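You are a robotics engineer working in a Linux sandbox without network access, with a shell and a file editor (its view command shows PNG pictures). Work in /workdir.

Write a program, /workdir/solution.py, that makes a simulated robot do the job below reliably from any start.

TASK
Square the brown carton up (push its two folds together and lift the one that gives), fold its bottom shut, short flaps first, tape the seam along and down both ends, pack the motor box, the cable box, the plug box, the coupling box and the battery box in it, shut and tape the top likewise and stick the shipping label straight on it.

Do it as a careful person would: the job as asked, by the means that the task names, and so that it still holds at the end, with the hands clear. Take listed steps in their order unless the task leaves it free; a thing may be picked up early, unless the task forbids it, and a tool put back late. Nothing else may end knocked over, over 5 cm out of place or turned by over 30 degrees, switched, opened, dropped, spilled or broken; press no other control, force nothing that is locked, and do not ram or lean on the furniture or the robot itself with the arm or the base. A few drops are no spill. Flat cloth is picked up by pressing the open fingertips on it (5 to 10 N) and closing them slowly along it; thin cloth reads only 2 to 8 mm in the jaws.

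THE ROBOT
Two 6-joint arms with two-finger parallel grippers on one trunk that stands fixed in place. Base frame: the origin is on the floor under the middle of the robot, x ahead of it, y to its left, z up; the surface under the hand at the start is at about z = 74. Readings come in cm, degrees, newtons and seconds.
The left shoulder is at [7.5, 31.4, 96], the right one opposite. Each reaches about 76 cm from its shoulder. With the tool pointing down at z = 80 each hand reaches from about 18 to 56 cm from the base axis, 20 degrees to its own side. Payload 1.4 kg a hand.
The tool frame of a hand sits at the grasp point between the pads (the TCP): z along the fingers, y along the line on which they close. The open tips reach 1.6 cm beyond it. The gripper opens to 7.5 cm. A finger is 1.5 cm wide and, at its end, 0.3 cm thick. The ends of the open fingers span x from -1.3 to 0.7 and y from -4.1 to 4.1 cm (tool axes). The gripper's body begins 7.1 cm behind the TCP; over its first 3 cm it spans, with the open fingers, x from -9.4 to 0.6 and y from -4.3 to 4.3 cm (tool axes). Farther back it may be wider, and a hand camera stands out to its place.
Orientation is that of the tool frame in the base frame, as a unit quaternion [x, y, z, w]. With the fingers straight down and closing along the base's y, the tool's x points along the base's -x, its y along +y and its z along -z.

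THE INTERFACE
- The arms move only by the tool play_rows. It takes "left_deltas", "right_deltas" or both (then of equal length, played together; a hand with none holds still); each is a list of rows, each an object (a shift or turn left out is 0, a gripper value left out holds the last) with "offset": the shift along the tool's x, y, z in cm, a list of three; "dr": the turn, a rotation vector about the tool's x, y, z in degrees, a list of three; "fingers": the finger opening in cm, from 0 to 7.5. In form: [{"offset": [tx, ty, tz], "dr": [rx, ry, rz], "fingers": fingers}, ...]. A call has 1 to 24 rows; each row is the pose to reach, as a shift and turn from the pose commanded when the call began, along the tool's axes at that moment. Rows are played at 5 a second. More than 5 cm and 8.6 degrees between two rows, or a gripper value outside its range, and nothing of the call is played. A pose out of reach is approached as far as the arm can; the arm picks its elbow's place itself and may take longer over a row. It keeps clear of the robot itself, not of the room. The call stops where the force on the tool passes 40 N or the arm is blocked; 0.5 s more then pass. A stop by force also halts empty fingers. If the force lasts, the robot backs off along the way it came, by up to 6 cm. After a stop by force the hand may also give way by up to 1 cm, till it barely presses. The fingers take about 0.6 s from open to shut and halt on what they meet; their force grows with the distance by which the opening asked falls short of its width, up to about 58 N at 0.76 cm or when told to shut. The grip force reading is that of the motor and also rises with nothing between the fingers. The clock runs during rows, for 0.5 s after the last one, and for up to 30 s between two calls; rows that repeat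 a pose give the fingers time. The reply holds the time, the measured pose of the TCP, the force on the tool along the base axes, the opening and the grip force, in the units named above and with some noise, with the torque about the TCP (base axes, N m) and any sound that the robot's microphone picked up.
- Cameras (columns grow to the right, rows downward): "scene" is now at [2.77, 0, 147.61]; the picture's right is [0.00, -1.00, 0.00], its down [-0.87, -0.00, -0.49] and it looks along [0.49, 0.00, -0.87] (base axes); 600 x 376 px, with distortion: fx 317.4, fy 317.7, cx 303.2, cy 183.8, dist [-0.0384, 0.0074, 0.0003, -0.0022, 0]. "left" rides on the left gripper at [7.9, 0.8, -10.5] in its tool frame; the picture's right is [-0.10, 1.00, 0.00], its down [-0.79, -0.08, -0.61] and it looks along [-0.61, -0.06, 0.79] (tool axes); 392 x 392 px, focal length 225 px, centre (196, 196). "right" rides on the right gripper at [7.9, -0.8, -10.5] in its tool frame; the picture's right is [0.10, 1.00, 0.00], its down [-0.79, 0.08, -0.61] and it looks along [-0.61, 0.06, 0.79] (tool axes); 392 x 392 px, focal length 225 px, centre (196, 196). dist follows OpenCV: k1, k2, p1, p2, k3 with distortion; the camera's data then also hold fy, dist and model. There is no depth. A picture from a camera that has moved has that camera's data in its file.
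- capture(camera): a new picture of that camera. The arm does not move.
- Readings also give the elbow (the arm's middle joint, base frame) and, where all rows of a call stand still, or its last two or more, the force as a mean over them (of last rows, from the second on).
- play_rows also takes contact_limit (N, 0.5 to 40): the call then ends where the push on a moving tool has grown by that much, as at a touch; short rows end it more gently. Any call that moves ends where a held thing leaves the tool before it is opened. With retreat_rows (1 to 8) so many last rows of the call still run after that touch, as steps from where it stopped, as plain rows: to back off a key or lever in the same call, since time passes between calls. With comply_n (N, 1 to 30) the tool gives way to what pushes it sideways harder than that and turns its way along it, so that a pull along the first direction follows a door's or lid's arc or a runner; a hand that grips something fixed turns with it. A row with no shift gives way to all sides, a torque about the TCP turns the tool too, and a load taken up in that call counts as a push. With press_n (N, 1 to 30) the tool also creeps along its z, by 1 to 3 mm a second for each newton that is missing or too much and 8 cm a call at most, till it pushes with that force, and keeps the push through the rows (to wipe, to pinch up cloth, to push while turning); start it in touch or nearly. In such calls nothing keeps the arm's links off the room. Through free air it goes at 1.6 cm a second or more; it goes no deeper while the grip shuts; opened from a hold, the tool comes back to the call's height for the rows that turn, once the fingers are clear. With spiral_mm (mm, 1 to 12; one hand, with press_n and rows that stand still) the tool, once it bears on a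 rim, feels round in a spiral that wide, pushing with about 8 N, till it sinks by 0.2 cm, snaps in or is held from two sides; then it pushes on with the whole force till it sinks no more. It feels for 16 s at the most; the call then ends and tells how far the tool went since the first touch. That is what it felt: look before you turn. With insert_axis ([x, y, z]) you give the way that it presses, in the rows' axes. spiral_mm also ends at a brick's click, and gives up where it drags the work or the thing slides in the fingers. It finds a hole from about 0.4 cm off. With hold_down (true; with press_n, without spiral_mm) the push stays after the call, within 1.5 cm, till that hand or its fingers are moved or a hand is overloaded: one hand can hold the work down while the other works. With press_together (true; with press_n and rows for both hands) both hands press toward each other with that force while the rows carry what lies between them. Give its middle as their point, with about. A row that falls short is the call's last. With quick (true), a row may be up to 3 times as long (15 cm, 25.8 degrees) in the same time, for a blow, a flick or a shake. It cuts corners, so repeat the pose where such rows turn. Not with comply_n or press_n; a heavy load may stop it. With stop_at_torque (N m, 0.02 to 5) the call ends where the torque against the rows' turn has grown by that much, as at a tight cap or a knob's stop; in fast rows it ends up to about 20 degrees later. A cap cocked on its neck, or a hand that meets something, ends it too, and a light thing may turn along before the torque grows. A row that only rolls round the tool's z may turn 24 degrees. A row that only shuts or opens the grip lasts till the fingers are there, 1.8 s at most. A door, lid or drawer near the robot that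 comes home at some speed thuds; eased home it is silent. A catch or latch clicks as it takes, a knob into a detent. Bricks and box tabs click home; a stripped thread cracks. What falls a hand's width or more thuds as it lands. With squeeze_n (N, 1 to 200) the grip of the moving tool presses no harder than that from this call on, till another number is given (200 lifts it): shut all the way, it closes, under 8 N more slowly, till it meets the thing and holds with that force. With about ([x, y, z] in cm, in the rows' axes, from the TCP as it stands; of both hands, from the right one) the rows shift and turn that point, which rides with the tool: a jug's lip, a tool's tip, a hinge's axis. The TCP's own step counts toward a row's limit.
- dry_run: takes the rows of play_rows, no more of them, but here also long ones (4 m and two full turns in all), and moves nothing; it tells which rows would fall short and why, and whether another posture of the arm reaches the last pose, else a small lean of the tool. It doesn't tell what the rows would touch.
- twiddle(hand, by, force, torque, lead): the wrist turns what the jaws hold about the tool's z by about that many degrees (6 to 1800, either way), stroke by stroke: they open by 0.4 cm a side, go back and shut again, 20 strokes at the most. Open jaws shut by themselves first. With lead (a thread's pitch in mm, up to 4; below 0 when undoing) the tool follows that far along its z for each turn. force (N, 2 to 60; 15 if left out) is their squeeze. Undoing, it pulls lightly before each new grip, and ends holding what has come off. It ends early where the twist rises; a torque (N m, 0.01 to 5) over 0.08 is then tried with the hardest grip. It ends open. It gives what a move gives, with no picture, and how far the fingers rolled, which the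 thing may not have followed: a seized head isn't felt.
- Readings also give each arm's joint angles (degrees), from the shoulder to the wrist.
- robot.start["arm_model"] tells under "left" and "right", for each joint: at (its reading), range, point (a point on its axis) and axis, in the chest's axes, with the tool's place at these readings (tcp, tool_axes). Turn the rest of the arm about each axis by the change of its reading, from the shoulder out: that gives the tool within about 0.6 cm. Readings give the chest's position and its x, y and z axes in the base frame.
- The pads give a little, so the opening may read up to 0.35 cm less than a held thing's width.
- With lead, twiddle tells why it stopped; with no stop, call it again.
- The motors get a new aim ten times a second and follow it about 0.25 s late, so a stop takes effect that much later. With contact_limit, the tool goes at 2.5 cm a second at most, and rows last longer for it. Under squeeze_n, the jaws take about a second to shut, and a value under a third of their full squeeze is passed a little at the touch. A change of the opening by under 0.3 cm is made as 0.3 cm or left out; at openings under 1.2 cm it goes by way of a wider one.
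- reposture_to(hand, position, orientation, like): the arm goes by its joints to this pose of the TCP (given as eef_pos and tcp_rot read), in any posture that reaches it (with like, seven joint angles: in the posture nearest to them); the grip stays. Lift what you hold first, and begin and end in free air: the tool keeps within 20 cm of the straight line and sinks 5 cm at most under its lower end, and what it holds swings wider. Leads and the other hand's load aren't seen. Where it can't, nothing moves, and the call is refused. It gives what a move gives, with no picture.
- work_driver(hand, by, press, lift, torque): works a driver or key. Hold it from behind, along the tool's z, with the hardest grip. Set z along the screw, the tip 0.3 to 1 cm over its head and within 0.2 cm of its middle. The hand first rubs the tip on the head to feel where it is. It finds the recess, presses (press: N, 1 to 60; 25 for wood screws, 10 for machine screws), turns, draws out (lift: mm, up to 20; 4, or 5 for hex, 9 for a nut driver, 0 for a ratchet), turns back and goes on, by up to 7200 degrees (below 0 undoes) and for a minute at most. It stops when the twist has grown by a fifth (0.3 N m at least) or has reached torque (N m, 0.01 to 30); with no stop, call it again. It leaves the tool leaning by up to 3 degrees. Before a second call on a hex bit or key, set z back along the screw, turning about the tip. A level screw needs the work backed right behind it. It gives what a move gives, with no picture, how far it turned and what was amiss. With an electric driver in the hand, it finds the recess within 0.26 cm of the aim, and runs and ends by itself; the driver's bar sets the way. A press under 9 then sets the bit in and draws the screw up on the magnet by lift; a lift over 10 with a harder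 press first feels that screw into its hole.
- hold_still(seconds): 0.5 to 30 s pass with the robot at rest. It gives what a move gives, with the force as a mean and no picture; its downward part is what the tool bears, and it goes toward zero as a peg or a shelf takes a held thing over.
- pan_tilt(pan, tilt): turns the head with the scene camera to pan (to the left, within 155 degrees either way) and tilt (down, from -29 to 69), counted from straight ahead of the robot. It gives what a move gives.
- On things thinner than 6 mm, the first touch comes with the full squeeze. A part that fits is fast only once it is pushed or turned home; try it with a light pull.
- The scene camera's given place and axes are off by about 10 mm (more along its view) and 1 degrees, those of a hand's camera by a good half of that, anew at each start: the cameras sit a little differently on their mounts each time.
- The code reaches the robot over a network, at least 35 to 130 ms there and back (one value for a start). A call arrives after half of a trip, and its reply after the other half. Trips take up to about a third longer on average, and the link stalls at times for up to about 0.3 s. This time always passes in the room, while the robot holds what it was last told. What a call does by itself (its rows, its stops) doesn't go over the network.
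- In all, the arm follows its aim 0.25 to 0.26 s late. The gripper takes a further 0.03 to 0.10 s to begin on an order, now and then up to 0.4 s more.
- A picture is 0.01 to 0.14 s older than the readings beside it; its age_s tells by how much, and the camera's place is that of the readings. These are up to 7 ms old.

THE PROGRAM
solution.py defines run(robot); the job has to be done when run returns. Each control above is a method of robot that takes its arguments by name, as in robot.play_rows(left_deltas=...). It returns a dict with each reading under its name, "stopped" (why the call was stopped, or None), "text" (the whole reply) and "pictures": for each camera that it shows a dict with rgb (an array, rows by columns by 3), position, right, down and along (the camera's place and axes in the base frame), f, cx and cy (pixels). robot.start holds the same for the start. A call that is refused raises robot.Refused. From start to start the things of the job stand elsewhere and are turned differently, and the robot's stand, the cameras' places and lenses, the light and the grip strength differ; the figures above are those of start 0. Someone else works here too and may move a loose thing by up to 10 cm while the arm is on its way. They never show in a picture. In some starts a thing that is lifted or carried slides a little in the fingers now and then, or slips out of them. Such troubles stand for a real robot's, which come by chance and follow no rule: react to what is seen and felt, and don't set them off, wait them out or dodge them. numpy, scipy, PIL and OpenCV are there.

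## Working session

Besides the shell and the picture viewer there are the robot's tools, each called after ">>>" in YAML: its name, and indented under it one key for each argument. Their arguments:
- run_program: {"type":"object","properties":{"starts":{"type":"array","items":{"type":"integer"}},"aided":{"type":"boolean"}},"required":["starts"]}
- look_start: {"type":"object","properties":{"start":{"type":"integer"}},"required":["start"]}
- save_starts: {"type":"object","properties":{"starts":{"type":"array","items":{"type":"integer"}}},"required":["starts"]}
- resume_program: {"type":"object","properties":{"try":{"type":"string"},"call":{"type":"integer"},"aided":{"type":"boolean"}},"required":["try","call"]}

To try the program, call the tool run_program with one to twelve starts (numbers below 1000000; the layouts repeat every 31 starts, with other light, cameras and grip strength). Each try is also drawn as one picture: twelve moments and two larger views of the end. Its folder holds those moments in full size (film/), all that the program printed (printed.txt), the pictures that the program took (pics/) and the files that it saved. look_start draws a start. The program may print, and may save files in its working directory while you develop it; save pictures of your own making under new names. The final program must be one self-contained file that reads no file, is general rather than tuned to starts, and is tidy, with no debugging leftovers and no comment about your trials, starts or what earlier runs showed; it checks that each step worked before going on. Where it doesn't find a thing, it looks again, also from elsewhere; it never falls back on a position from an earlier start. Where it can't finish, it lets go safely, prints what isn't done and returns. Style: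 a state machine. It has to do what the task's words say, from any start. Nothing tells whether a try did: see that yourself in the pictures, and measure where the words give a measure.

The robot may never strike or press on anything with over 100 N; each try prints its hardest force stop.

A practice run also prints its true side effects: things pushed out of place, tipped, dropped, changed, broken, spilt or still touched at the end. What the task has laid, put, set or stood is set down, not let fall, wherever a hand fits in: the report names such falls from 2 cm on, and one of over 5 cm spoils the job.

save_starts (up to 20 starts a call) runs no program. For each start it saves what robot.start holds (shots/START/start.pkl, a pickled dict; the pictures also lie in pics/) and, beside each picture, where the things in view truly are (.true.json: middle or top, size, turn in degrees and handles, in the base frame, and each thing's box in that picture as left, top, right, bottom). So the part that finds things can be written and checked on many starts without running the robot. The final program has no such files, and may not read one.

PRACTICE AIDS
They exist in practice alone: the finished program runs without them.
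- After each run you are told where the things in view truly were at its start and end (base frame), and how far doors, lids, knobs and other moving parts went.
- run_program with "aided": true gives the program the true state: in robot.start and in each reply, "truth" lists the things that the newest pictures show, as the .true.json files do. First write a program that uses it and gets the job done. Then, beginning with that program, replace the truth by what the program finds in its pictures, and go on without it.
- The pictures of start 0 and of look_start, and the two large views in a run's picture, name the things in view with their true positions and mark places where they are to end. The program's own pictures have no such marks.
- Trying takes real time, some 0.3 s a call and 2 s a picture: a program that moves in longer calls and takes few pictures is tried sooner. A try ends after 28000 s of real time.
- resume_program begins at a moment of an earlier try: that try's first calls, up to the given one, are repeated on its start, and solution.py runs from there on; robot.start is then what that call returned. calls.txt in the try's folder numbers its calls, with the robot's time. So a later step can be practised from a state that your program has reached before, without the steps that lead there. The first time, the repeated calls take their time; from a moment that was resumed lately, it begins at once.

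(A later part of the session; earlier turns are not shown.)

>>> run_program:
  starts: [20,21,22,23,24,25,26,27,28,29,30]

```text
start 20: the program ran to its end; ended at 157 s after 106 calls; force stops 0; side effects: none; picture: runs/152_start20/film.png
truly, at the start (base frame, cm): brown carton middle [39.3, -5.0, 74.2], turned 8.0 degrees; motor box middle [28.7, 28.0, 76.1], turned -90.0 degrees; brown carton inside top [40.0, -9.4, 82.8], turned 8.0 degrees; cable box middle [38.3, 23.1, 75.8], turned -87.0 degrees; plug box middle [67.3, 17.4, 75.6], turned 71.0 degrees; coupling box middle [56.9, 33.1, 76.0], turned -38.0 degrees; battery box middle [46.7, 28.3, 75.3], turned 9.0 degrees; shipping label middle [69.0, -45.5, 81.5], turned -110.0 degrees; brown carton left wall middle [35.9, -5.5, 74.9], turned to 2.0 degrees (shut 90.0, open 0.0); brown carton left bottom flap middle [37.2, -14.4, 74.9], turned to 0.0 degrees (shut 90.0, open 0.0); brown carton front bottom flap middle [40.7, -14.3, 74.2], turned to 0.0 degrees (shut 90.0, open 0.0); brown carton left top flap middle [34.6, 3.4, 74.9], turned to 0.0 degrees (shut 90.0, open 0.0); brown carton front top flap middle [38.0, 4.3, 74.2], turned to 0.0 degrees (shut 90.0, open 0.0); brown carton back wall middle [56.1, -2.6, 75.2], turned to 178.0 degrees (shut 90.0, open 0.0); brown carton back bottom flap middle [57.5, -11.8, 75.2], turned to 0.0 degrees (shut 90.0, open 0.0); brown carton back top flap middle [54.8, 6.7, 75.2], turned to 0.0 degrees (shut 90.0, open 0.0)
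truly, at the end (base frame, cm): brown carton middle [39.3, -5.0, 74.2], turned 8.0 degrees; motor box middle [28.7, 28.0, 76.1], turned -90.0 degrees; brown carton inside top [40.0, -9.4, 82.8], turned 8.0 degrees; cable box middle [38.3, 23.1, 75.8], turned -87.0 degrees; plug box middle [67.3, 17.4, 75.6], turned 71.0 degrees; coupling box middle [56.9, 33.1, 76.0], turned -38.0 degrees; battery box middle [46.7, 28.3, 75.3], turned 9.0 degrees; shipping label middle [69.0, -45.5, 81.5], turned -110.0 degrees; red tape gun middle [45.6, -36.7, 76.9], turned -15.0 degrees; brown carton left bottom flap middle [37.2, -14.4, 74.9], turned to 0.0 degrees (shut 90.0, open 0.0)
truly, parts that move: brown carton left wall turns from 90 (shut) to 0 (open) degrees: 2 at the start, 2 to 2 on the way, 2 at the end; brown carton left bottom flap turns from 90 (shut) to 0 (open) degrees: 0 at the start, 0 to 0 on the way, 0 at the end; brown carton front bottom flap turns from 90 (shut) to 0 (open) degrees: 0 at the start, 0 to 0 on the way, 0 at the end; brown carton left top flap turns from 90 (shut) to 0 (open) degrees: 0 at the start, 0 to 0 on the way, 0 at the end; brown carton front top flap turns from 90 (shut) to 0 (open) degrees: 0 at the start, 0 to 0 on the way, 0 at the end; brown carton back wall turns from 90 (shut) to 0 (open) degrees: 178 at the start, 178 to 178 on the way, 178 at the end; brown carton back bottom flap turns from 90 (shut) to 0 (open) degrees: 0 at the start, 0 to 0 on the way, 0 at the end; brown carton back top flap turns from 90 (shut) to 0 (open) degrees: 0 at the start, 0 to 0 on the way, 0 at the end
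Could not lay the tape gun ready: the left hand cannot reach [68.  8. 81.].
Could not lay the tape gun ready: the left hand cannot reach [68.  8. 81.].
Could not lay the tape gun ready: the left hand cannot reach [68.  8. 81.].
Could not lay the tape gun ready: the left hand cannot reach [68.  8. 81.].
Could not lay the tape gun ready: the left hand cannot reach [68.  8. 81.].
Could not lay the tape gun ready: the left hand cannot reach [68.  8. 81.].
Not done: lay the tape gun ready; make room for the carton; slide the flat carton to its place; square the carton up; stand the carton bottom up; make its corners square; fold the bottom's short flaps; fold the bottom's long flaps; tape the bottom; turn the carton upright; pack the boxes; fold the top's short flaps; fold the top's long flaps; tape the top; stick the label on; rub the label down; put the tape gun back

start 21: the program ran to its end; ended at 1189 s after 648 calls; force stops 0; side effects: none; picture: runs/152_start21/film.png
truly, at the start (base frame, cm): brown carton middle [32.9, 6.4, 74.2], turned -65.0 degrees; motor box middle [27.1, 29.0, 76.1], turned -72.0 degrees; brown carton inside top [28.8, 4.5, 82.8], turned -65.0 degrees; cable box middle [40.8, 32.3, 75.8], turned -46.0 degrees; plug box middle [63.8, 4.4, 75.6], turned -103.0 degrees; coupling box middle [45.9, 48.6, 76.0], turned 15.0 degrees; battery box middle [55.0, 25.1, 75.3], turned 95.0 degrees; shipping label middle [73.1, -34.1, 81.5], turned -59.0 degrees; brown carton front bottom flap middle [24.4, 2.4, 74.2], turned to 0.0 degrees (shut 90.0, open 0.0); brown carton left bottom flap middle [23.2, 5.8, 74.9], turned to 0.0 degrees (shut 90.0, open 0.0); brown carton back bottom flap middle [31.5, -13.0, 75.2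], turned to 0.0 degrees (shut 90.0, open 0.0); brown carton left top flap middle [39.6, 13.4, 74.9], turned to 0.0 degrees (shut 90.0, open 0.0); brown carton left wall middle [31.4, 9.6, 74.9], turned to 2.0 degrees (shut 90.0, open 0.0); brown carton back wall middle [40.1, -9.0, 75.2], turned to 178.0 degrees (shut 90.0, open 0.0); brown carton front top flap middle [41.4, 10.3, 74.2], turned to 0.0 degrees (shut 90.0, open 0.0); brown carton back top flap middle [48.6, -5.1, 75.2], turned to 0.0 degrees (shut 90.0, open 0.0)
truly, at the end (base frame, cm): brown carton middle [52.3, -5.4, 79.2], turned -159.0 degrees; shipping label middle [49.7, -1.2, 84.5], turned -70.0 degrees; red tape gun middle [46.0, -43.4, 76.9], turned -2.0 degrees
truly, parts that move: brown carton front bottom flap turns from 90 (shut) to 0 (open) degrees: 0 at the start, -1.6 to 90.3 on the way, 90 at the end; brown carton left bottom flap turns from 90 (shut) to 0 (open) degrees: 0 at the start, 0 to 157.3 on the way, 89.7 at the end; brown carton back bottom flap turns from 90 (shut) to 0 (open) degrees: 0 at the start, -1.8 to 90.2 on the way, 90 at the end; brown carton left top flap turns from 90 (shut) to 0 (open) degrees: 0 at the start, -4.3 to 123.1 on the way, 89.9 at the end; brown carton left wall turns from 90 (shut) to 0 (open) degrees: 2 at the start, 2 to 135 on the way, 87.7 at the end; brown carton back wall turns from 90 (shut) to 0 (open) degrees: 178 at the start, 45 to 178 on the way, 92.3 at the end; brown carton front top flap turns from 90 (shut) to 0 (open) degrees: 0 at the start, -0.1 to 90.3 on the way, 90.1 at the end; brown carton back top flap turns from 90 (shut) to 0 (open) degrees: 0 at the start, 0 to 90.3 on the way, 90.1 at the end
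Could not pack the boxes: a move was cut short (stopped in row 7 (left hand): the held thing left the tool; the commanded pose is now the measured one).
The carton is packed, taped and labelled.

start 22: the program ran to its end; ended at 1094 s after 624 calls; force stops 0; side effects: none; picture: runs/152_start22/film.png
truly, at the start (base frame, cm): motor box middle [33.1, 39.3, 76.1], turned -110.0 degrees; brown carton inside top [50.2, 14.1, 82.8], turned -114.0 degrees; cable box middle [50.9, 45.3, 75.8], turned -107.0 degrees; plug box middle [53.0, 33.1, 75.6], turned -165.0 degrees; coupling box middle [66.1, 39.3, 76.0], turned 79.0 degrees; shipping label middle [76.5, -24.9, 81.5], turned -118.0 degrees; brown carton back bottom flap middle [38.7, 0.6, 75.2], turned to 0.0 degrees (shut 90.0, open 0.0); brown carton right bottom flap middle [37.7, -2.7, 74.5], turned to -0.0 degrees (shut 90.0, open 0.0); brown carton back wall middle [47.3, -3.2, 75.2], turned to 178.0 degrees (shut 90.0, open 0.0); brown carton front bottom flap middle [45.7, 16.1, 74.2], turned to 0.0 degrees (shut 90.0, open 0.0); brown carton left bottom flap middle [47.4, 19.2, 74.9], turned to 0.0 degrees (shut 90.0, open 0.0); brown carton back top flap middle [55.9, -7.0, 75.2], turned to 0.0 degrees (shut 90.0, open 0.0); brown carton left wall middle [55.7, 15.5, 74.9], turned to 2.0 degrees (shut 90.0, open 0.0); brown carton front top flap middle [62.8, 8.5, 74.2], turned to 0.0 degrees (shut 90.0, open 0.0); brown carton left top flap middle [63.9, 11.9, 74.9], turned to 0.0 degrees (shut 90.0, open 0.0)
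truly, at the end (base frame, cm): brown carton middle [38.1, -6.9, 79.2], turned 140.0 degrees; motor box middle [44.0, 5.6, 76.8], turned 135.0 degrees; plug box middle [52.2, -1.4, 76.3], turned 140.0 degrees; battery box middle [47.3, -8.7, 76.0], turned 51.0 degrees; shipping label middle [76.5, -24.9, 81.5], turned -118.0 degrees; red tape gun middle [52.2, -45.8, 76.9], turned 43.0 degrees
truly, parts that move: brown carton back bottom flap turns from 90 (shut) to 0 (open) degrees: 0 at the start, -1.5 to 90.4 on the way, 90 at the end; brown carton right bottom flap turns from 90 (shut) to 0 (open) degrees: -0 at the start, -0.1 to 149.8 on the way, 89.7 at the end; brown carton back wall turns from 90 (shut) to 0 (open) degrees: 178 at the start, 45 to 178 on the way, 89 at the end; brown carton front bottom flap turns from 90 (shut) to 0 (open) degrees: 0 at the start, -1.5 to 90.3 on the way, 90 at the end; brown carton left bottom flap turns from 90 (shut) to 0 (open) degrees: 0 at the start, 0 to 159.3 on the way, 89.7 at the end; brown carton back top flap turns from 90 (shut) to 0 (open) degrees: 0 at the start, -0.3 to 90.3 on the way, 51.4 at the end; brown carton left wall turns from 90 (shut) to 0 (open) degrees: 2 at the start, 2 to 135 on the way, 91 at the end; brown carton front top flap turns from 90 (shut) to 0 (open) degrees: 0 at the start, 0 to 90.3 on the way, 52.8 at the end
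Could not turn the carton upright: a move was cut short (stopped in row 15 (right hand): the arm was blocked (hand on something outside); the commanded pose is now the measured one).
Could not tape the top: a move was cut short (stopped in row 11 (right hand): the arm was blocked (hand on something outside); the commanded pose is now the measured one).
Could not tape the top: a move was cut short (stopped in row 11 (right hand): the arm was blocked (hand on something outside); the commanded pose is now the measured one).
Could not tape the top: a move was cut short (stopped in row 11 (right hand): the arm was blocked (hand on something outside); the commanded pose is now the measured one).
Could not tape the top: a move was cut short (stopped in row 11 (right hand): the arm was blocked (hand on something outside); the commanded pose is now the measured one).
Could not tape the top: a move was cut short (stopped in row 11 (right hand): the arm was blocked (hand on something outside); the commanded pose is now the measured one).
Could not tape the top: a move was cut short (stopped in row 11 (right hand): the arm was blocked (hand on something outside); the commanded pose is now the measured one).
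Not done: tape the top; stick the label on; rub the label down; put the tape gun back

start 23: the program ran to its end; ended at 289 s after 192 calls; force stops 0; side effects: none; picture: runs/152_start23/film.png
truly, at the start (base frame, cm): brown carton middle [49.0, -1.5, 74.2], turned -90.0 degrees; motor box middle [39.0, 32.3, 76.1], turned -10.0 degrees; brown carton inside top [44.5, -1.5, 82.8], turned -90.0 degrees; cable box middle [68.8, 2.4, 75.8], turned -116.0 degrees; plug box middle [69.5, 16.3, 75.6], turned -129.0 degrees; coupling box middle [58.8, 36.0, 76.0], turned 69.0 degrees; battery box middle [51.3, 21.8, 75.3], turned 87.0 degrees; shipping label middle [74.5, -43.0, 81.5], turned -90.0 degrees; brown carton back bottom flap middle [39.6, -18.5, 75.2], turned to 0.0 degrees (shut 90.0, open 0.0); brown carton front bottom flap middle [39.6, -1.5, 74.2], turned to 0.0 degrees (shut 90.0, open 0.0); brown carton left bottom flap middle [40.0, 2.0, 74.9], turned to 0.0 degrees (shut 90.0, open 0.0); brown carton left wall middle [49.0, 2.0, 74.9], turned to 2.0 degrees (shut 90.0, open 0.0); brown carton back wall middle [49.0, -18.5, 75.2], turned to 178.0 degrees (shut 90.0, open 0.0); brown carton left top flap middle [58.0, 2.0, 74.9], turned to 0.0 degrees (shut 90.0, open 0.0); brown carton front top flap middle [58.4, -1.5, 74.2], turned to 0.0 degrees (shut 90.0, open 0.0); brown carton back top flap middle [58.4, -18.5, 75.2], turned to 0.0 degrees (shut 90.0, open 0.0)
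truly, at the end (base frame, cm): motor box middle [43.4, 41.4, 76.1], turned 17.0 degrees; brown carton inside top [44.5, -1.5, 82.8], turned -90.0 degrees; cable box middle [67.5, 5.6, 75.8], turned -117.0 degrees; plug box middle [42.9, 50.1, 75.6], turned -151.0 degrees; coupling box middle [58.8, 36.0, 76.0], turned 69.0 degrees; battery box middle [57.8, 45.2, 75.3], turned 167.0 degrees; shipping label middle [74.5, -43.0, 81.5], turned -90.0 degrees; red tape gun middle [46.0, -55.1, 76.9], turned 35.0 degrees; brown carton back bottom flap middle [39.6, -18.5, 75.2], turned to 0.0 degrees (shut 90.0, open 0.0); brown carton back wall middle [49.0, -18.5, 75.2], turned to 178.0 degrees (shut 90.0, open 0.0)
truly, parts that move: brown carton back bottom flap turns from 90 (shut) to 0 (open) degrees: 0 at the start, 0 to 0 on the way, 0 at the end; brown carton front bottom flap turns from 90 (shut) to 0 (open) degrees: 0 at the start, 0 to 0 on the way, 0 at the end; brown carton left bottom flap turns from 90 (shut) to 0 (open) degrees: 0 at the start, 0 to 0 on the way, 0 at the end; brown carton left wall turns from 90 (shut) to 0 (open) degrees: 2 at the start, 2 to 2 on the way, 2 at the end; brown carton back wall turns from 90 (shut) to 0 (open) degrees: 178 at the start, 178 to 178 on the way, 178 at the end; brown carton left top flap turns from 90 (shut) to 0 (open) degrees: 0 at the start, 0 to 0 on the way, 0 at the end; brown carton front top flap turns from 90 (shut) to 0 (open) degrees: 0 at the start, 0 to 0 on the way, 0 at the end; brown carton back top flap turns from 90 (shut) to 0 (open) degrees: 0 at the start, 0 to 0 on the way, 0 at the end
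Could not make room for the carton: the cable box cannot be got at.
Could not make room for the carton: the cable box cannot be got at.
Could not make room for the carton: the cable box cannot be got at.
Could not make room for the carton: the cable box cannot be got at.
Could not make room for the carton: the cable box cannot be got at.
Not done: make room for the carton; slide the flat carton to its place; square the carton up; stand the carton bottom up; make its corners square; fold the bottom's short flaps; fold the bottom's long flaps; tape the bottom; turn the carton upright; pack the boxes; fold the top's short flaps; fold the top's long flaps; tape the top; stick the label on; rub the label down; put the tape gun back

start 24: the program ran to its end; ended at 1183 s after 645 calls; force stops 0; side effects: none; picture: runs/152_start24/film.png
truly, at the start (base frame, cm): brown carton middle [43.1, 5.8, 74.2], turned -102.0 degrees; motor box middle [41.4, 31.0, 76.1], turned -30.0 degrees; brown carton inside top [38.8, 6.7, 82.8], turned -102.0 degrees; cable box middle [33.7, 46.2, 75.8], turned -149.0 degrees; plug box middle [62.2, 3.7, 75.6], turned 159.0 degrees; battery box middle [61.8, 28.3, 75.3], turned 70.0 degrees; shipping label middle [65.9, -36.9, 81.5], turned -99.0 degrees; brown carton back bottom flap middle [30.5, -8.9, 75.2], turned to 0.0 degrees (shut 90.0, open 0.0); brown carton back wall middle [39.7, -10.8, 75.2], turned to 178.0 degrees (shut 90.0, open 0.0); brown carton left bottom flap middle [35.0, 11.1, 74.9], turned to 0.0 degrees (shut 90.0, open 0.0); brown carton front bottom flap middle [34.0, 7.7, 74.2], turned to 0.0 degrees (shut 90.0, open 0.0); brown carton left wall middle [43.9, 9.2, 74.9], turned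 to 2.0 degrees (shut 90.0, open 0.0); brown carton back top flap middle [48.9, -12.8, 75.2], turned to 0.0 degrees (shut 90.0, open 0.0); brown carton left top flap middle [52.7, 7.4, 74.9], turned to 0.0 degrees (shut 90.0, open 0.0); brown carton front top flap middle [52.3, 3.9, 74.2], turned to 0.0 degrees (shut 90.0, open 0.0); red tape gun middle [41.1, -38.6, 76.9], turned 33.0 degrees
truly, at the end (base frame, cm): brown carton middle [51.3, -5.5, 79.2], turned -156.0 degrees; shipping label middle [49.0, -1.5, 84.5], turned -69.0 degrees; red tape gun middle [41.1, -39.0, 76.9], turned 33.0 degrees
truly, parts that move: brown carton back bottom flap turns from 90 (shut) to 0 (open) degrees: 0 at the start, -1.5 to 90.4 on the way, 90 at the end; brown carton back wall turns from 90 (shut) to 0 (open) degrees: 178 at the start, 45 to 178 on the way, 89.3 at the end; brown carton left bottom flap turns from 90 (shut) to 0 (open) degrees: 0 at the start, 0 to 160.2 on the way, 89.7 at the end; brown carton front bottom flap turns from 90 (shut) to 0 (open) degrees: 0 at the start, -1.5 to 90.4 on the way, 90 at the end; brown carton left wall turns from 90 (shut) to 0 (open) degrees: 2 at the start, 2 to 135 on the way, 90.7 at the end; brown carton back top flap turns from 90 (shut) to 0 (open) degrees: 0 at the start, 0 to 90.3 on the way, 90 at the end; brown carton left top flap turns from 90 (shut) to 0 (open) degrees: 0 at the start, -1.9 to 123.1 on the way, 89.9 at the end; brown carton front top flap turns from 90 (shut) to 0 (open) degrees: 0 at the start, 0 to 90.3 on the way, 90.1 at the end
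Could not make room for the carton: the battery is no longer where it was.
The carton is packed, taped and labelled.

start 25: the program ran to its end; ended at 1158 s after 612 calls; force stops 0; side effects: none; picture: runs/152_start25/film.png
truly, at the start (base frame, cm): brown carton middle [31.0, 7.8, 74.2], turned -75.0 degrees; motor box middle [59.6, 31.0, 76.1], turned 41.0 degrees; brown carton inside top [26.7, 6.6, 82.8], turned -75.0 degrees; cable box middle [43.1, 33.4, 75.8], turned -50.0 degrees; plug box middle [62.4, 9.4, 75.6], turned -74.0 degrees; coupling box middle [41.1, 48.0, 76.0], turned -99.0 degrees; battery box middle [52.6, 48.8, 75.3], turned 43.0 degrees; brown carton back bottom flap middle [26.4, -11.1, 75.2], turned to 0.0 degrees (shut 90.0, open 0.0); brown carton back wall middle [35.5, -8.6, 75.2], turned to 178.0 degrees (shut 90.0, open 0.0); brown carton front bottom flap middle [22.0, 5.3, 74.2], turned to 0.0 degrees (shut 90.0, open 0.0); brown carton left bottom flap middle [21.4, 8.8, 74.9], turned to 0.0 degrees (shut 90.0, open 0.0); brown carton left wall middle [30.1, 11.1, 74.9], turned to 2.0 degrees (shut 90.0, open 0.0); brown carton back top flap middle [44.5, -6.2, 75.2], turned to 0.0 degrees (shut 90.0, open 0.0); brown carton front top flap middle [40.1, 10.2, 74.2], turned to 0.0 degrees (shut 90.0, open 0.0); brown carton left top flap middle [38.8, 13.5, 74.9], turned to 0.0 degrees (shut 90.0, open 0.0); red tape gun middle [41.5, -35.6, 76.9], turned 21.0 degrees
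truly, at the end (base frame, cm): brown carton middle [51.8, -5.5, 79.2], turned -160.0 degrees; shipping label middle [49.6, -1.1, 84.6], turned -72.0 degrees; red tape gun middle [41.5, -35.2, 76.9], turned 21.0 degrees
truly, parts that move: brown carton back bottom flap turns from 90 (shut) to 0 (open) degrees: 0 at the start, -0.3 to 90.4 on the way, 90 at the end; brown carton back wall turns from 90 (shut) to 0 (open) degrees: 178 at the start, 45 to 178 on the way, 90.2 at the end; brown carton front bottom flap turns from 90 (shut) to 0 (open) degrees: 0 at the start, -0.2 to 90.4 on the way, 90 at the end; brown carton left bottom flap turns from 90 (shut) to 0 (open) degrees: 0 at the start, 0 to 157.7 on the way, 89.7 at the end; brown carton left wall turns from 90 (shut) to 0 (open) degrees: 2 at the start, 2 to 135 on the way, 89.8 at the end; brown carton back top flap turns from 90 (shut) to 0 (open) degrees: 0 at the start, 0 to 90.3 on the way, 89.9 at the end; brown carton front top flap turns from 90 (shut) to 0 (open) degrees: 0 at the start, 0 to 90.3 on the way, 90.1 at the end; brown carton left top flap turns from 90 (shut) to 0 (open) degrees: 0 at the start, 0 to 120.5 on the way, 89.9 at the end
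The carton is packed, taped and labelled.

start 26: the program ran to its end; ended at 1171 s after 617 calls; force stops 0; side effects: none; picture: runs/152_start26/film.png
truly, at the start (base frame, cm): brown carton middle [30.9, 11.6, 74.2], turned -82.0 degrees; motor box middle [28.3, 33.2, 76.1], turned -26.0 degrees; brown carton inside top [26.5, 11.0, 82.8], turned -82.0 degrees; cable box middle [45.2, 32.7, 75.8], turned -168.0 degrees; plug box middle [58.1, 26.0, 75.6], turned 8.0 degrees; coupling box middle [65.6, 15.6, 76.0], turned -132.0 degrees; battery box middle [42.8, 48.5, 75.3], turned 80.0 degrees; brown carton back bottom flap middle [24.0, -6.5, 75.2], turned to 0.0 degrees (shut 90.0, open 0.0); brown carton back wall middle [33.3, -5.2, 75.2], turned to 178.0 degrees (shut 90.0, open 0.0); brown carton front bottom flap middle [21.6, 10.3, 74.2], turned to 0.0 degrees (shut 90.0, open 0.0); brown carton back top flap middle [42.6, -3.9, 75.2], turned to 0.0 degrees (shut 90.0, open 0.0); brown carton left bottom flap middle [21.5, 13.8, 74.9], turned to 0.0 degrees (shut 90.0, open 0.0); brown carton left wall middle [30.4, 15.1, 74.9], turned to 2.0 degrees (shut 90.0, open 0.0); brown carton front top flap middle [40.2, 12.9, 74.2], turned to 0.0 degrees (shut 90.0, open 0.0); brown carton left top flap middle [39.3, 16.3, 74.9], turned to 0.0 degrees (shut 90.0, open 0.0); red tape gun middle [42.4, -27.3, 76.9], turned 17.0 degrees
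truly, at the end (base frame, cm): brown carton middle [52.1, -5.4, 79.2], turned -159.0 degrees; shipping label middle [51.5, -1.1, 84.5], turned -70.0 degrees; red tape gun middle [42.6, -27.3, 76.9], turned 17.0 degrees
truly, parts that move: brown carton back bottom flap turns from 90 (shut) to 0 (open) degrees: 0 at the start, 0 to 90.3 on the way, 90 at the end; brown carton back wall turns from 90 (shut) to 0 (open) degrees: 178 at the start, 45 to 178 on the way, 91.4 at the end; brown carton front bottom flap turns from 90 (shut) to 0 (open) degrees: 0 at the start, 0 to 90.4 on the way, 90 at the end; brown carton back top flap turns from 90 (shut) to 0 (open) degrees: 0 at the start, 0 to 90.3 on the way, 89.8 at the end; brown carton left bottom flap turns from 90 (shut) to 0 (open) degrees: 0 at the start, 0 to 156.8 on the way, 89.7 at the end; brown carton left wall turns from 90 (shut) to 0 (open) degrees: 2 at the start, 2 to 135 on the way, 88.6 at the end; brown carton front top flap turns from 90 (shut) to 0 (open) degrees: 0 at the start, -0.1 to 90.3 on the way, 90.1 at the end; brown carton left top flap turns from 90 (shut) to 0 (open) degrees: 0 at the start, -0.6 to 122.5 on the way, 89.9 at the end
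The carton is packed, taped and labelled.

start 27: the program ran to its end; ended at 1231 s after 638 calls; force stops 0; side effects: none; picture: runs/152_start27/film.png
truly, at the start (base frame, cm): motor box middle [34.3, 30.7, 76.1], turned 20.0 degrees; brown carton inside top [46.2, 6.3, 82.8], turned -105.0 degrees; cable box middle [53.8, 26.3, 75.8], turned 164.0 degrees; plug box middle [74.5, 16.4, 75.6], turned -166.0 degrees; coupling box middle [59.3, 44.8, 76.0], turned 54.0 degrees; battery box middle [54.4, 35.9, 75.3], turned -144.0 degrees; shipping label middle [77.3, -32.6, 81.5], turned -75.0 degrees; brown carton back bottom flap middle [37.1, -8.8, 75.2], turned to 0.0 degrees (shut 90.0, open 0.0); brown carton front bottom flap middle [41.4, 7.6, 74.2], turned to 0.0 degrees (shut 90.0, open 0.0); brown carton back wall middle [46.1, -11.2, 75.2], turned to 178.0 degrees (shut 90.0, open 0.0); brown carton left bottom flap middle [42.7, 10.9, 74.9], turned to 0.0 degrees (shut 90.0, open 0.0); brown carton left wall middle [51.4, 8.6, 74.9], turned to 2.0 degrees (shut 90.0, open 0.0); brown carton back top flap middle [55.2, -13.6, 75.2], turned to 0.0 degrees (shut 90.0, open 0.0); brown carton front top flap middle [59.6, 2.8, 74.2], turned to 0.0 degrees (shut 90.0, open 0.0); brown carton left top flap middle [60.1, 6.3, 74.9], turned to 0.0 degrees (shut 90.0, open 0.0)
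truly, at the end (base frame, cm): brown carton middle [51.7, -5.1, 79.2], turned -158.0 degrees; shipping label middle [49.5, -0.9, 84.5], turned -69.0 degrees; red tape gun middle [50.7, -35.5, 76.9], turned 6.0 degrees
truly, parts that move: brown carton back bottom flap turns from 90 (shut) to 0 (open) degrees: 0 at the start, 0 to 90.3 on the way, 90 at the end; brown carton front bottom flap turns from 90 (shut) to 0 (open) degrees: 0 at the start, 0 to 90.4 on the way, 90 at the end; brown carton back wall turns from 90 (shut) to 0 (open) degrees: 178 at the start, 45 to 178 on the way, 90.9 at the end; brown carton left bottom flap turns from 90 (shut) to 0 (open) degrees: 0 at the start, 0 to 157 on the way, 89.7 at the end; brown carton left wall turns from 90 (shut) to 0 (open) degrees: 2 at the start, 2 to 135 on the way, 89.1 at the end; brown carton back top flap turns from 90 (shut) to 0 (open) degrees: 0 at the start, 0 to 90.3 on the way, 90 at the end; brown carton front top flap turns from 90 (shut) to 0 (open) degrees: 0 at the start, -0.1 to 90.3 on the way, 90.1 at the end; brown carton left top flap turns from 90 (shut) to 0 (open) degrees: 0 at the start, -1.5 to 121.4 on the way, 89.9 at the end
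The carton is packed, taped and labelled.

start 28: the program ran to its end; ended at 959 s after 538 calls; force stops 0; side effects: pk cable is still touched; picture: runs/152_start28/film.png
truly, at the start (base frame, cm): brown carton middle [33.7, -3.3, 74.2], turned -74.0 degrees; motor box middle [46.0, 26.4, 76.1], turned 15.0 degrees; brown carton inside top [29.4, -4.5, 82.8], turned -74.0 degrees; cable box middle [70.4, 23.7, 75.8], turned -3.0 degrees; plug box middle [41.4, 16.3, 75.6], turned -128.0 degrees; coupling box middle [30.4, 33.8, 76.0], turned -92.0 degrees; battery box middle [59.8, 7.1, 75.3], turned 168.0 degrees; shipping label middle [62.8, -48.9, 81.5], turned -82.0 degrees; brown carton back bottom flap middle [29.3, -22.2, 75.2], turned to 0.0 degrees (shut 90.0, open 0.0); brown carton back wall middle [38.3, -19.7, 75.2], turned to 178.0 degrees (shut 90.0, open 0.0); brown carton front bottom flap middle [24.6, -5.9, 74.2], turned to 0.0 degrees (shut 90.0, open 0.0); brown carton left bottom flap middle [24.1, -2.4, 74.9], turned to 0.0 degrees (shut 90.0, open 0.0); brown carton left wall middle [32.7, 0.1, 74.9], turned to 2.0 degrees (shut 90.0, open 0.0); brown carton left top flap middle [41.4, 2.5, 74.9], turned to 0.0 degrees (shut 90.0, open 0.0); brown carton back top flap middle [47.3, -17.1, 75.2], turned to 0.0 degrees (shut 90.0, open 0.0); brown carton front top flap middle [42.7, -0.8, 74.2], turned to 0.0 degrees (shut 90.0, open 0.0)
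truly, at the end (base frame, cm): brown carton middle [37.6, -7.2, 79.2], turned 145.0 degrees; motor box middle [41.3, 5.9, 76.9], turned -35.0 degrees; brown carton inside top [42.5, -0.1, 74.8], turned 145.0 degrees; cable box middle [26.7, 45.1, 80.0], turned 95.0 degrees; plug box middle [61.3, 33.8, 75.6], turned -175.0 degrees; coupling box middle [30.4, 33.8, 76.0], turned -92.0 degrees; battery box middle [53.4, 43.6, 75.3], turned 106.0 degrees; shipping label middle [62.8, -48.9, 81.5], turned -82.0 degrees; red tape gun middle [37.0, -49.3, 76.9], turned 33.0 degrees; brown carton right top flap middle [32.5, 6.8, 88.2], turned to -1.4 degrees (shut 90.0, open 0.0); brown carton right wall middle [32.6, 6.8, 79.2], turned to 90.7 degrees (shut 90.0, open 0.0)
truly, parts that move: brown carton back bottom flap turns from 90 (shut) to 0 (open) degrees: 0 at the start, 0 to 90.3 on the way, 90.1 at the end; brown carton back wall turns from 90 (shut) to 0 (open) degrees: 178 at the start, 45 to 178 on the way, 89.3 at the end; brown carton front bottom flap turns from 90 (shut) to 0 (open) degrees: 0 at the start, 0 to 90.4 on the way, 90.2 at the end; brown carton left bottom flap turns from 90 (shut) to 0 (open) degrees: 0 at the start, 0 to 154.7 on the way, 89.9 at the end; brown carton left wall turns from 90 (shut) to 0 (open) degrees: 2 at the start, 2 to 135 on the way, 90.7 at the end; brown carton left top flap turns from 90 (shut) to 0 (open) degrees: 0 at the start, 0 to 0 on the way, 0 at the end; brown carton back top flap turns from 90 (shut) to 0 (open) degrees: 0 at the start, -0.2 to 2.1 on the way, 1.3 at the end; brown carton front top flap turns from 90 (shut) to 0 (open) degrees: 0 at the start, -0.1 to 2.8 on the way, 0.6 at the end
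Could not square the carton up: its folds do not give.
Could not pack the boxes: the motor has slid in the fingers.
Could not pack the boxes: the cable has slid in the fingers.
Could not pack the boxes: a move was cut short (stopped in row 11 (left hand): the arm was blocked; the commanded pose is now the measured one).
Could not pack the boxes: a move was cut short (stopped in row 4 (left hand): the arm was blocked (forearm on something outside); the commanded pose is now the measured one).
Could not pack the boxes: a move was cut short (stopped in row 6 (left hand): the arm was blocked (forearm on something outside); the commanded pose is now the measured one).
Could not pack the boxes: a move was cut short (stopped in row 5 (left hand): the arm was blocked (forearm on something outside); the commanded pose is now the measured one).
Not done: pack the boxes; fold the top's short flaps; fold the top's long flaps; tape the top; stick the label on; rub the label down; put the tape gun back

start 29: the program ran to its end; ended at 1263 s after 682 calls; force stops 0; side effects: none; picture: runs/152_start29/film.png
truly, at the start (base frame, cm): brown carton middle [32.4, 2.3, 74.2], turned -62.0 degrees; motor box middle [29.0, 26.3, 76.1], turned -96.0 degrees; brown carton inside top [28.4, 0.2, 82.8], turned -62.0 degrees; cable box middle [43.0, 36.1, 75.8], turned 125.0 degrees; plug box middle [58.5, 10.3, 75.6], turned 100.0 degrees; coupling box middle [67.3, 7.3, 76.0], turned 125.0 degrees; battery box middle [48.1, 19.0, 75.3], turned -117.0 degrees; shipping label middle [76.9, -31.6, 81.5], turned -66.0 degrees; brown carton front bottom flap middle [24.1, -2.1, 74.2], turned to 0.0 degrees (shut 90.0, open 0.0); brown carton left bottom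 flap middle [22.8, 1.2, 74.9], turned to 0.0 degrees (shut 90.0, open 0.0); brown carton left wall middle [30.7, 5.4, 74.9], turned to 2.0 degrees (shut 90.0, open 0.0); brown carton back bottom flap middle [32.0, -17.1, 75.2], turned to 0.0 degrees (shut 90.0, open 0.0); brown carton left top flap middle [38.7, 9.6, 74.9], turned to 0.0 degrees (shut 90.0, open 0.0); brown carton back wall middle [40.3, -12.7, 75.2], turned to 178.0 degrees (shut 90.0, open 0.0); brown carton front top flap middle [40.7, 6.7, 74.2], turned to 0.0 degrees (shut 90.0, open 0.0); brown carton back top flap middle [48.6, -8.3, 75.2], turned to 0.0 degrees (shut 90.0, open 0.0)
truly, at the end (base frame, cm): brown carton middle [51.8, -5.0, 79.2], turned -156.0 degrees; shipping label middle [49.9, -0.6, 84.5], turned -67.0 degrees; red tape gun middle [42.8, -39.4, 76.9], turned 13.0 degrees
truly, parts that move: brown carton front bottom flap turns from 90 (shut) to 0 (open) degrees: 0 at the start, -1.8 to 90.3 on the way, 90 at the end; brown carton left bottom flap turns from 90 (shut) to 0 (open) degrees: 0 at the start, 0 to 159.6 on the way, 89.7 at the end; brown carton left wall turns from 90 (shut) to 0 (open) degrees: 2 at the start, 2 to 135 on the way, 90.1 at the end; brown carton back bottom flap turns from 90 (shut) to 0 (open) degrees: 0 at the start, -2.4 to 90.3 on the way, 90 at the end; brown carton left top flap turns from 90 (shut) to 0 (open) degrees: 0 at the start, -1.4 to 121.6 on the way, 89.9 at the end; brown carton back wall turns from 90 (shut) to 0 (open) degrees: 178 at the start, 45 to 178 on the way, 89.9 at the end; brown carton front top flap turns from 90 (shut) to 0 (open) degrees: 0 at the start, 0 to 90.3 on the way, 90.1 at the end; brown carton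 back top flap turns from 90 (shut) to 0 (open) degrees: 0 at the start, 0 to 90.3 on the way, 90.1 at the end
Could not pack the boxes: the fingers have missed the battery.
The carton is packed, taped and labelled.

start 30: the program ran to its end; ended at 1164 s after 630 calls; force stops 0; side effects: none; picture: runs/152_start30/film.png
truly, at the start (base frame, cm): brown carton middle [30.7, 14.2, 74.2], turned -89.0 degrees; motor box middle [27.8, 34.0, 76.1], turned 13.0 degrees; brown carton inside top [26.2, 14.2, 82.8], turned -89.0 degrees; cable box middle [39.1, 46.9, 75.8], turned 2.0 degrees; plug box middle [59.7, 36.7, 75.6], turned -62.0 degrees; coupling box middle [52.0, 25.9, 76.0], turned -68.0 degrees; battery box middle [42.5, 32.6, 75.3], turned 87.0 degrees; shipping label middle [67.0, -26.3, 81.5], turned -60.0 degrees; brown carton back wall middle [31.0, -2.7, 75.2], turned to 178.0 degrees (shut 90.0, open 0.0); brown carton back bottom flap middle [21.6, -2.9, 75.2], turned to 0.0 degrees (shut 90.0, open 0.0); brown carton back top flap middle [40.4, -2.5, 75.2], turned to 0.0 degrees (shut 90.0, open 0.0); brown carton left wall middle [30.6, 17.8, 74.9], turned to 2.0 degrees (shut 90.0, open 0.0); brown carton left bottom flap middle [21.6, 17.6, 74.9], turned to 0.0 degrees (shut 90.0, open 0.0); brown carton front bottom flap middle [21.3, 14.1, 74.2], turned to 0.0 degrees (shut 90.0, open 0.0); brown carton left top flap middle [39.6, 17.9, 74.9], turned to 0.0 degrees (shut 90.0, open 0.0); brown carton front top flap middle [40.1, 14.4, 74.2], turned to 0.0 degrees (shut 90.0, open 0.0)
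truly, at the end (base frame, cm): brown carton middle [52.3, -5.1, 79.2], turned -157.0 degrees; shipping label middle [50.6, -0.2, 84.6], turned -69.0 degrees; red tape gun middle [40.2, -33.5, 76.9], turned 15.0 degrees
truly, parts that move: brown carton back wall turns from 90 (shut) to 0 (open) degrees: 178 at the start, 45 to 178 on the way, 91.9 at the end; brown carton back bottom flap turns from 90 (shut) to 0 (open) degrees: 0 at the start, -1.6 to 90.3 on the way, 90 at the end; brown carton back top flap turns from 90 (shut) to 0 (open) degrees: 0 at the start, 0 to 90.3 on the way, 90 at the end; brown carton left wall turns from 90 (shut) to 0 (open) degrees: 2 at the start, 2 to 135 on the way, 88.1 at the end; brown carton left bottom flap turns from 90 (shut) to 0 (open) degrees: 0 at the start, 0 to 159.1 on the way, 89.7 at the end; brown carton front bottom flap turns from 90 (shut) to 0 (open) degrees: 0 at the start, -1.5 to 90.4 on the way, 90 at the end; brown carton left top flap turns from 90 (shut) to 0 (open) degrees: 0 at the start, -1.5 to 123.2 on the way, 89.9 at the end; brown carton front top flap turns from 90 (shut) to 0 (open) degrees: 0 at the start, 0 to 90.3 on the way, 90.1 at the end
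The carton is packed, taped and labelled.
```

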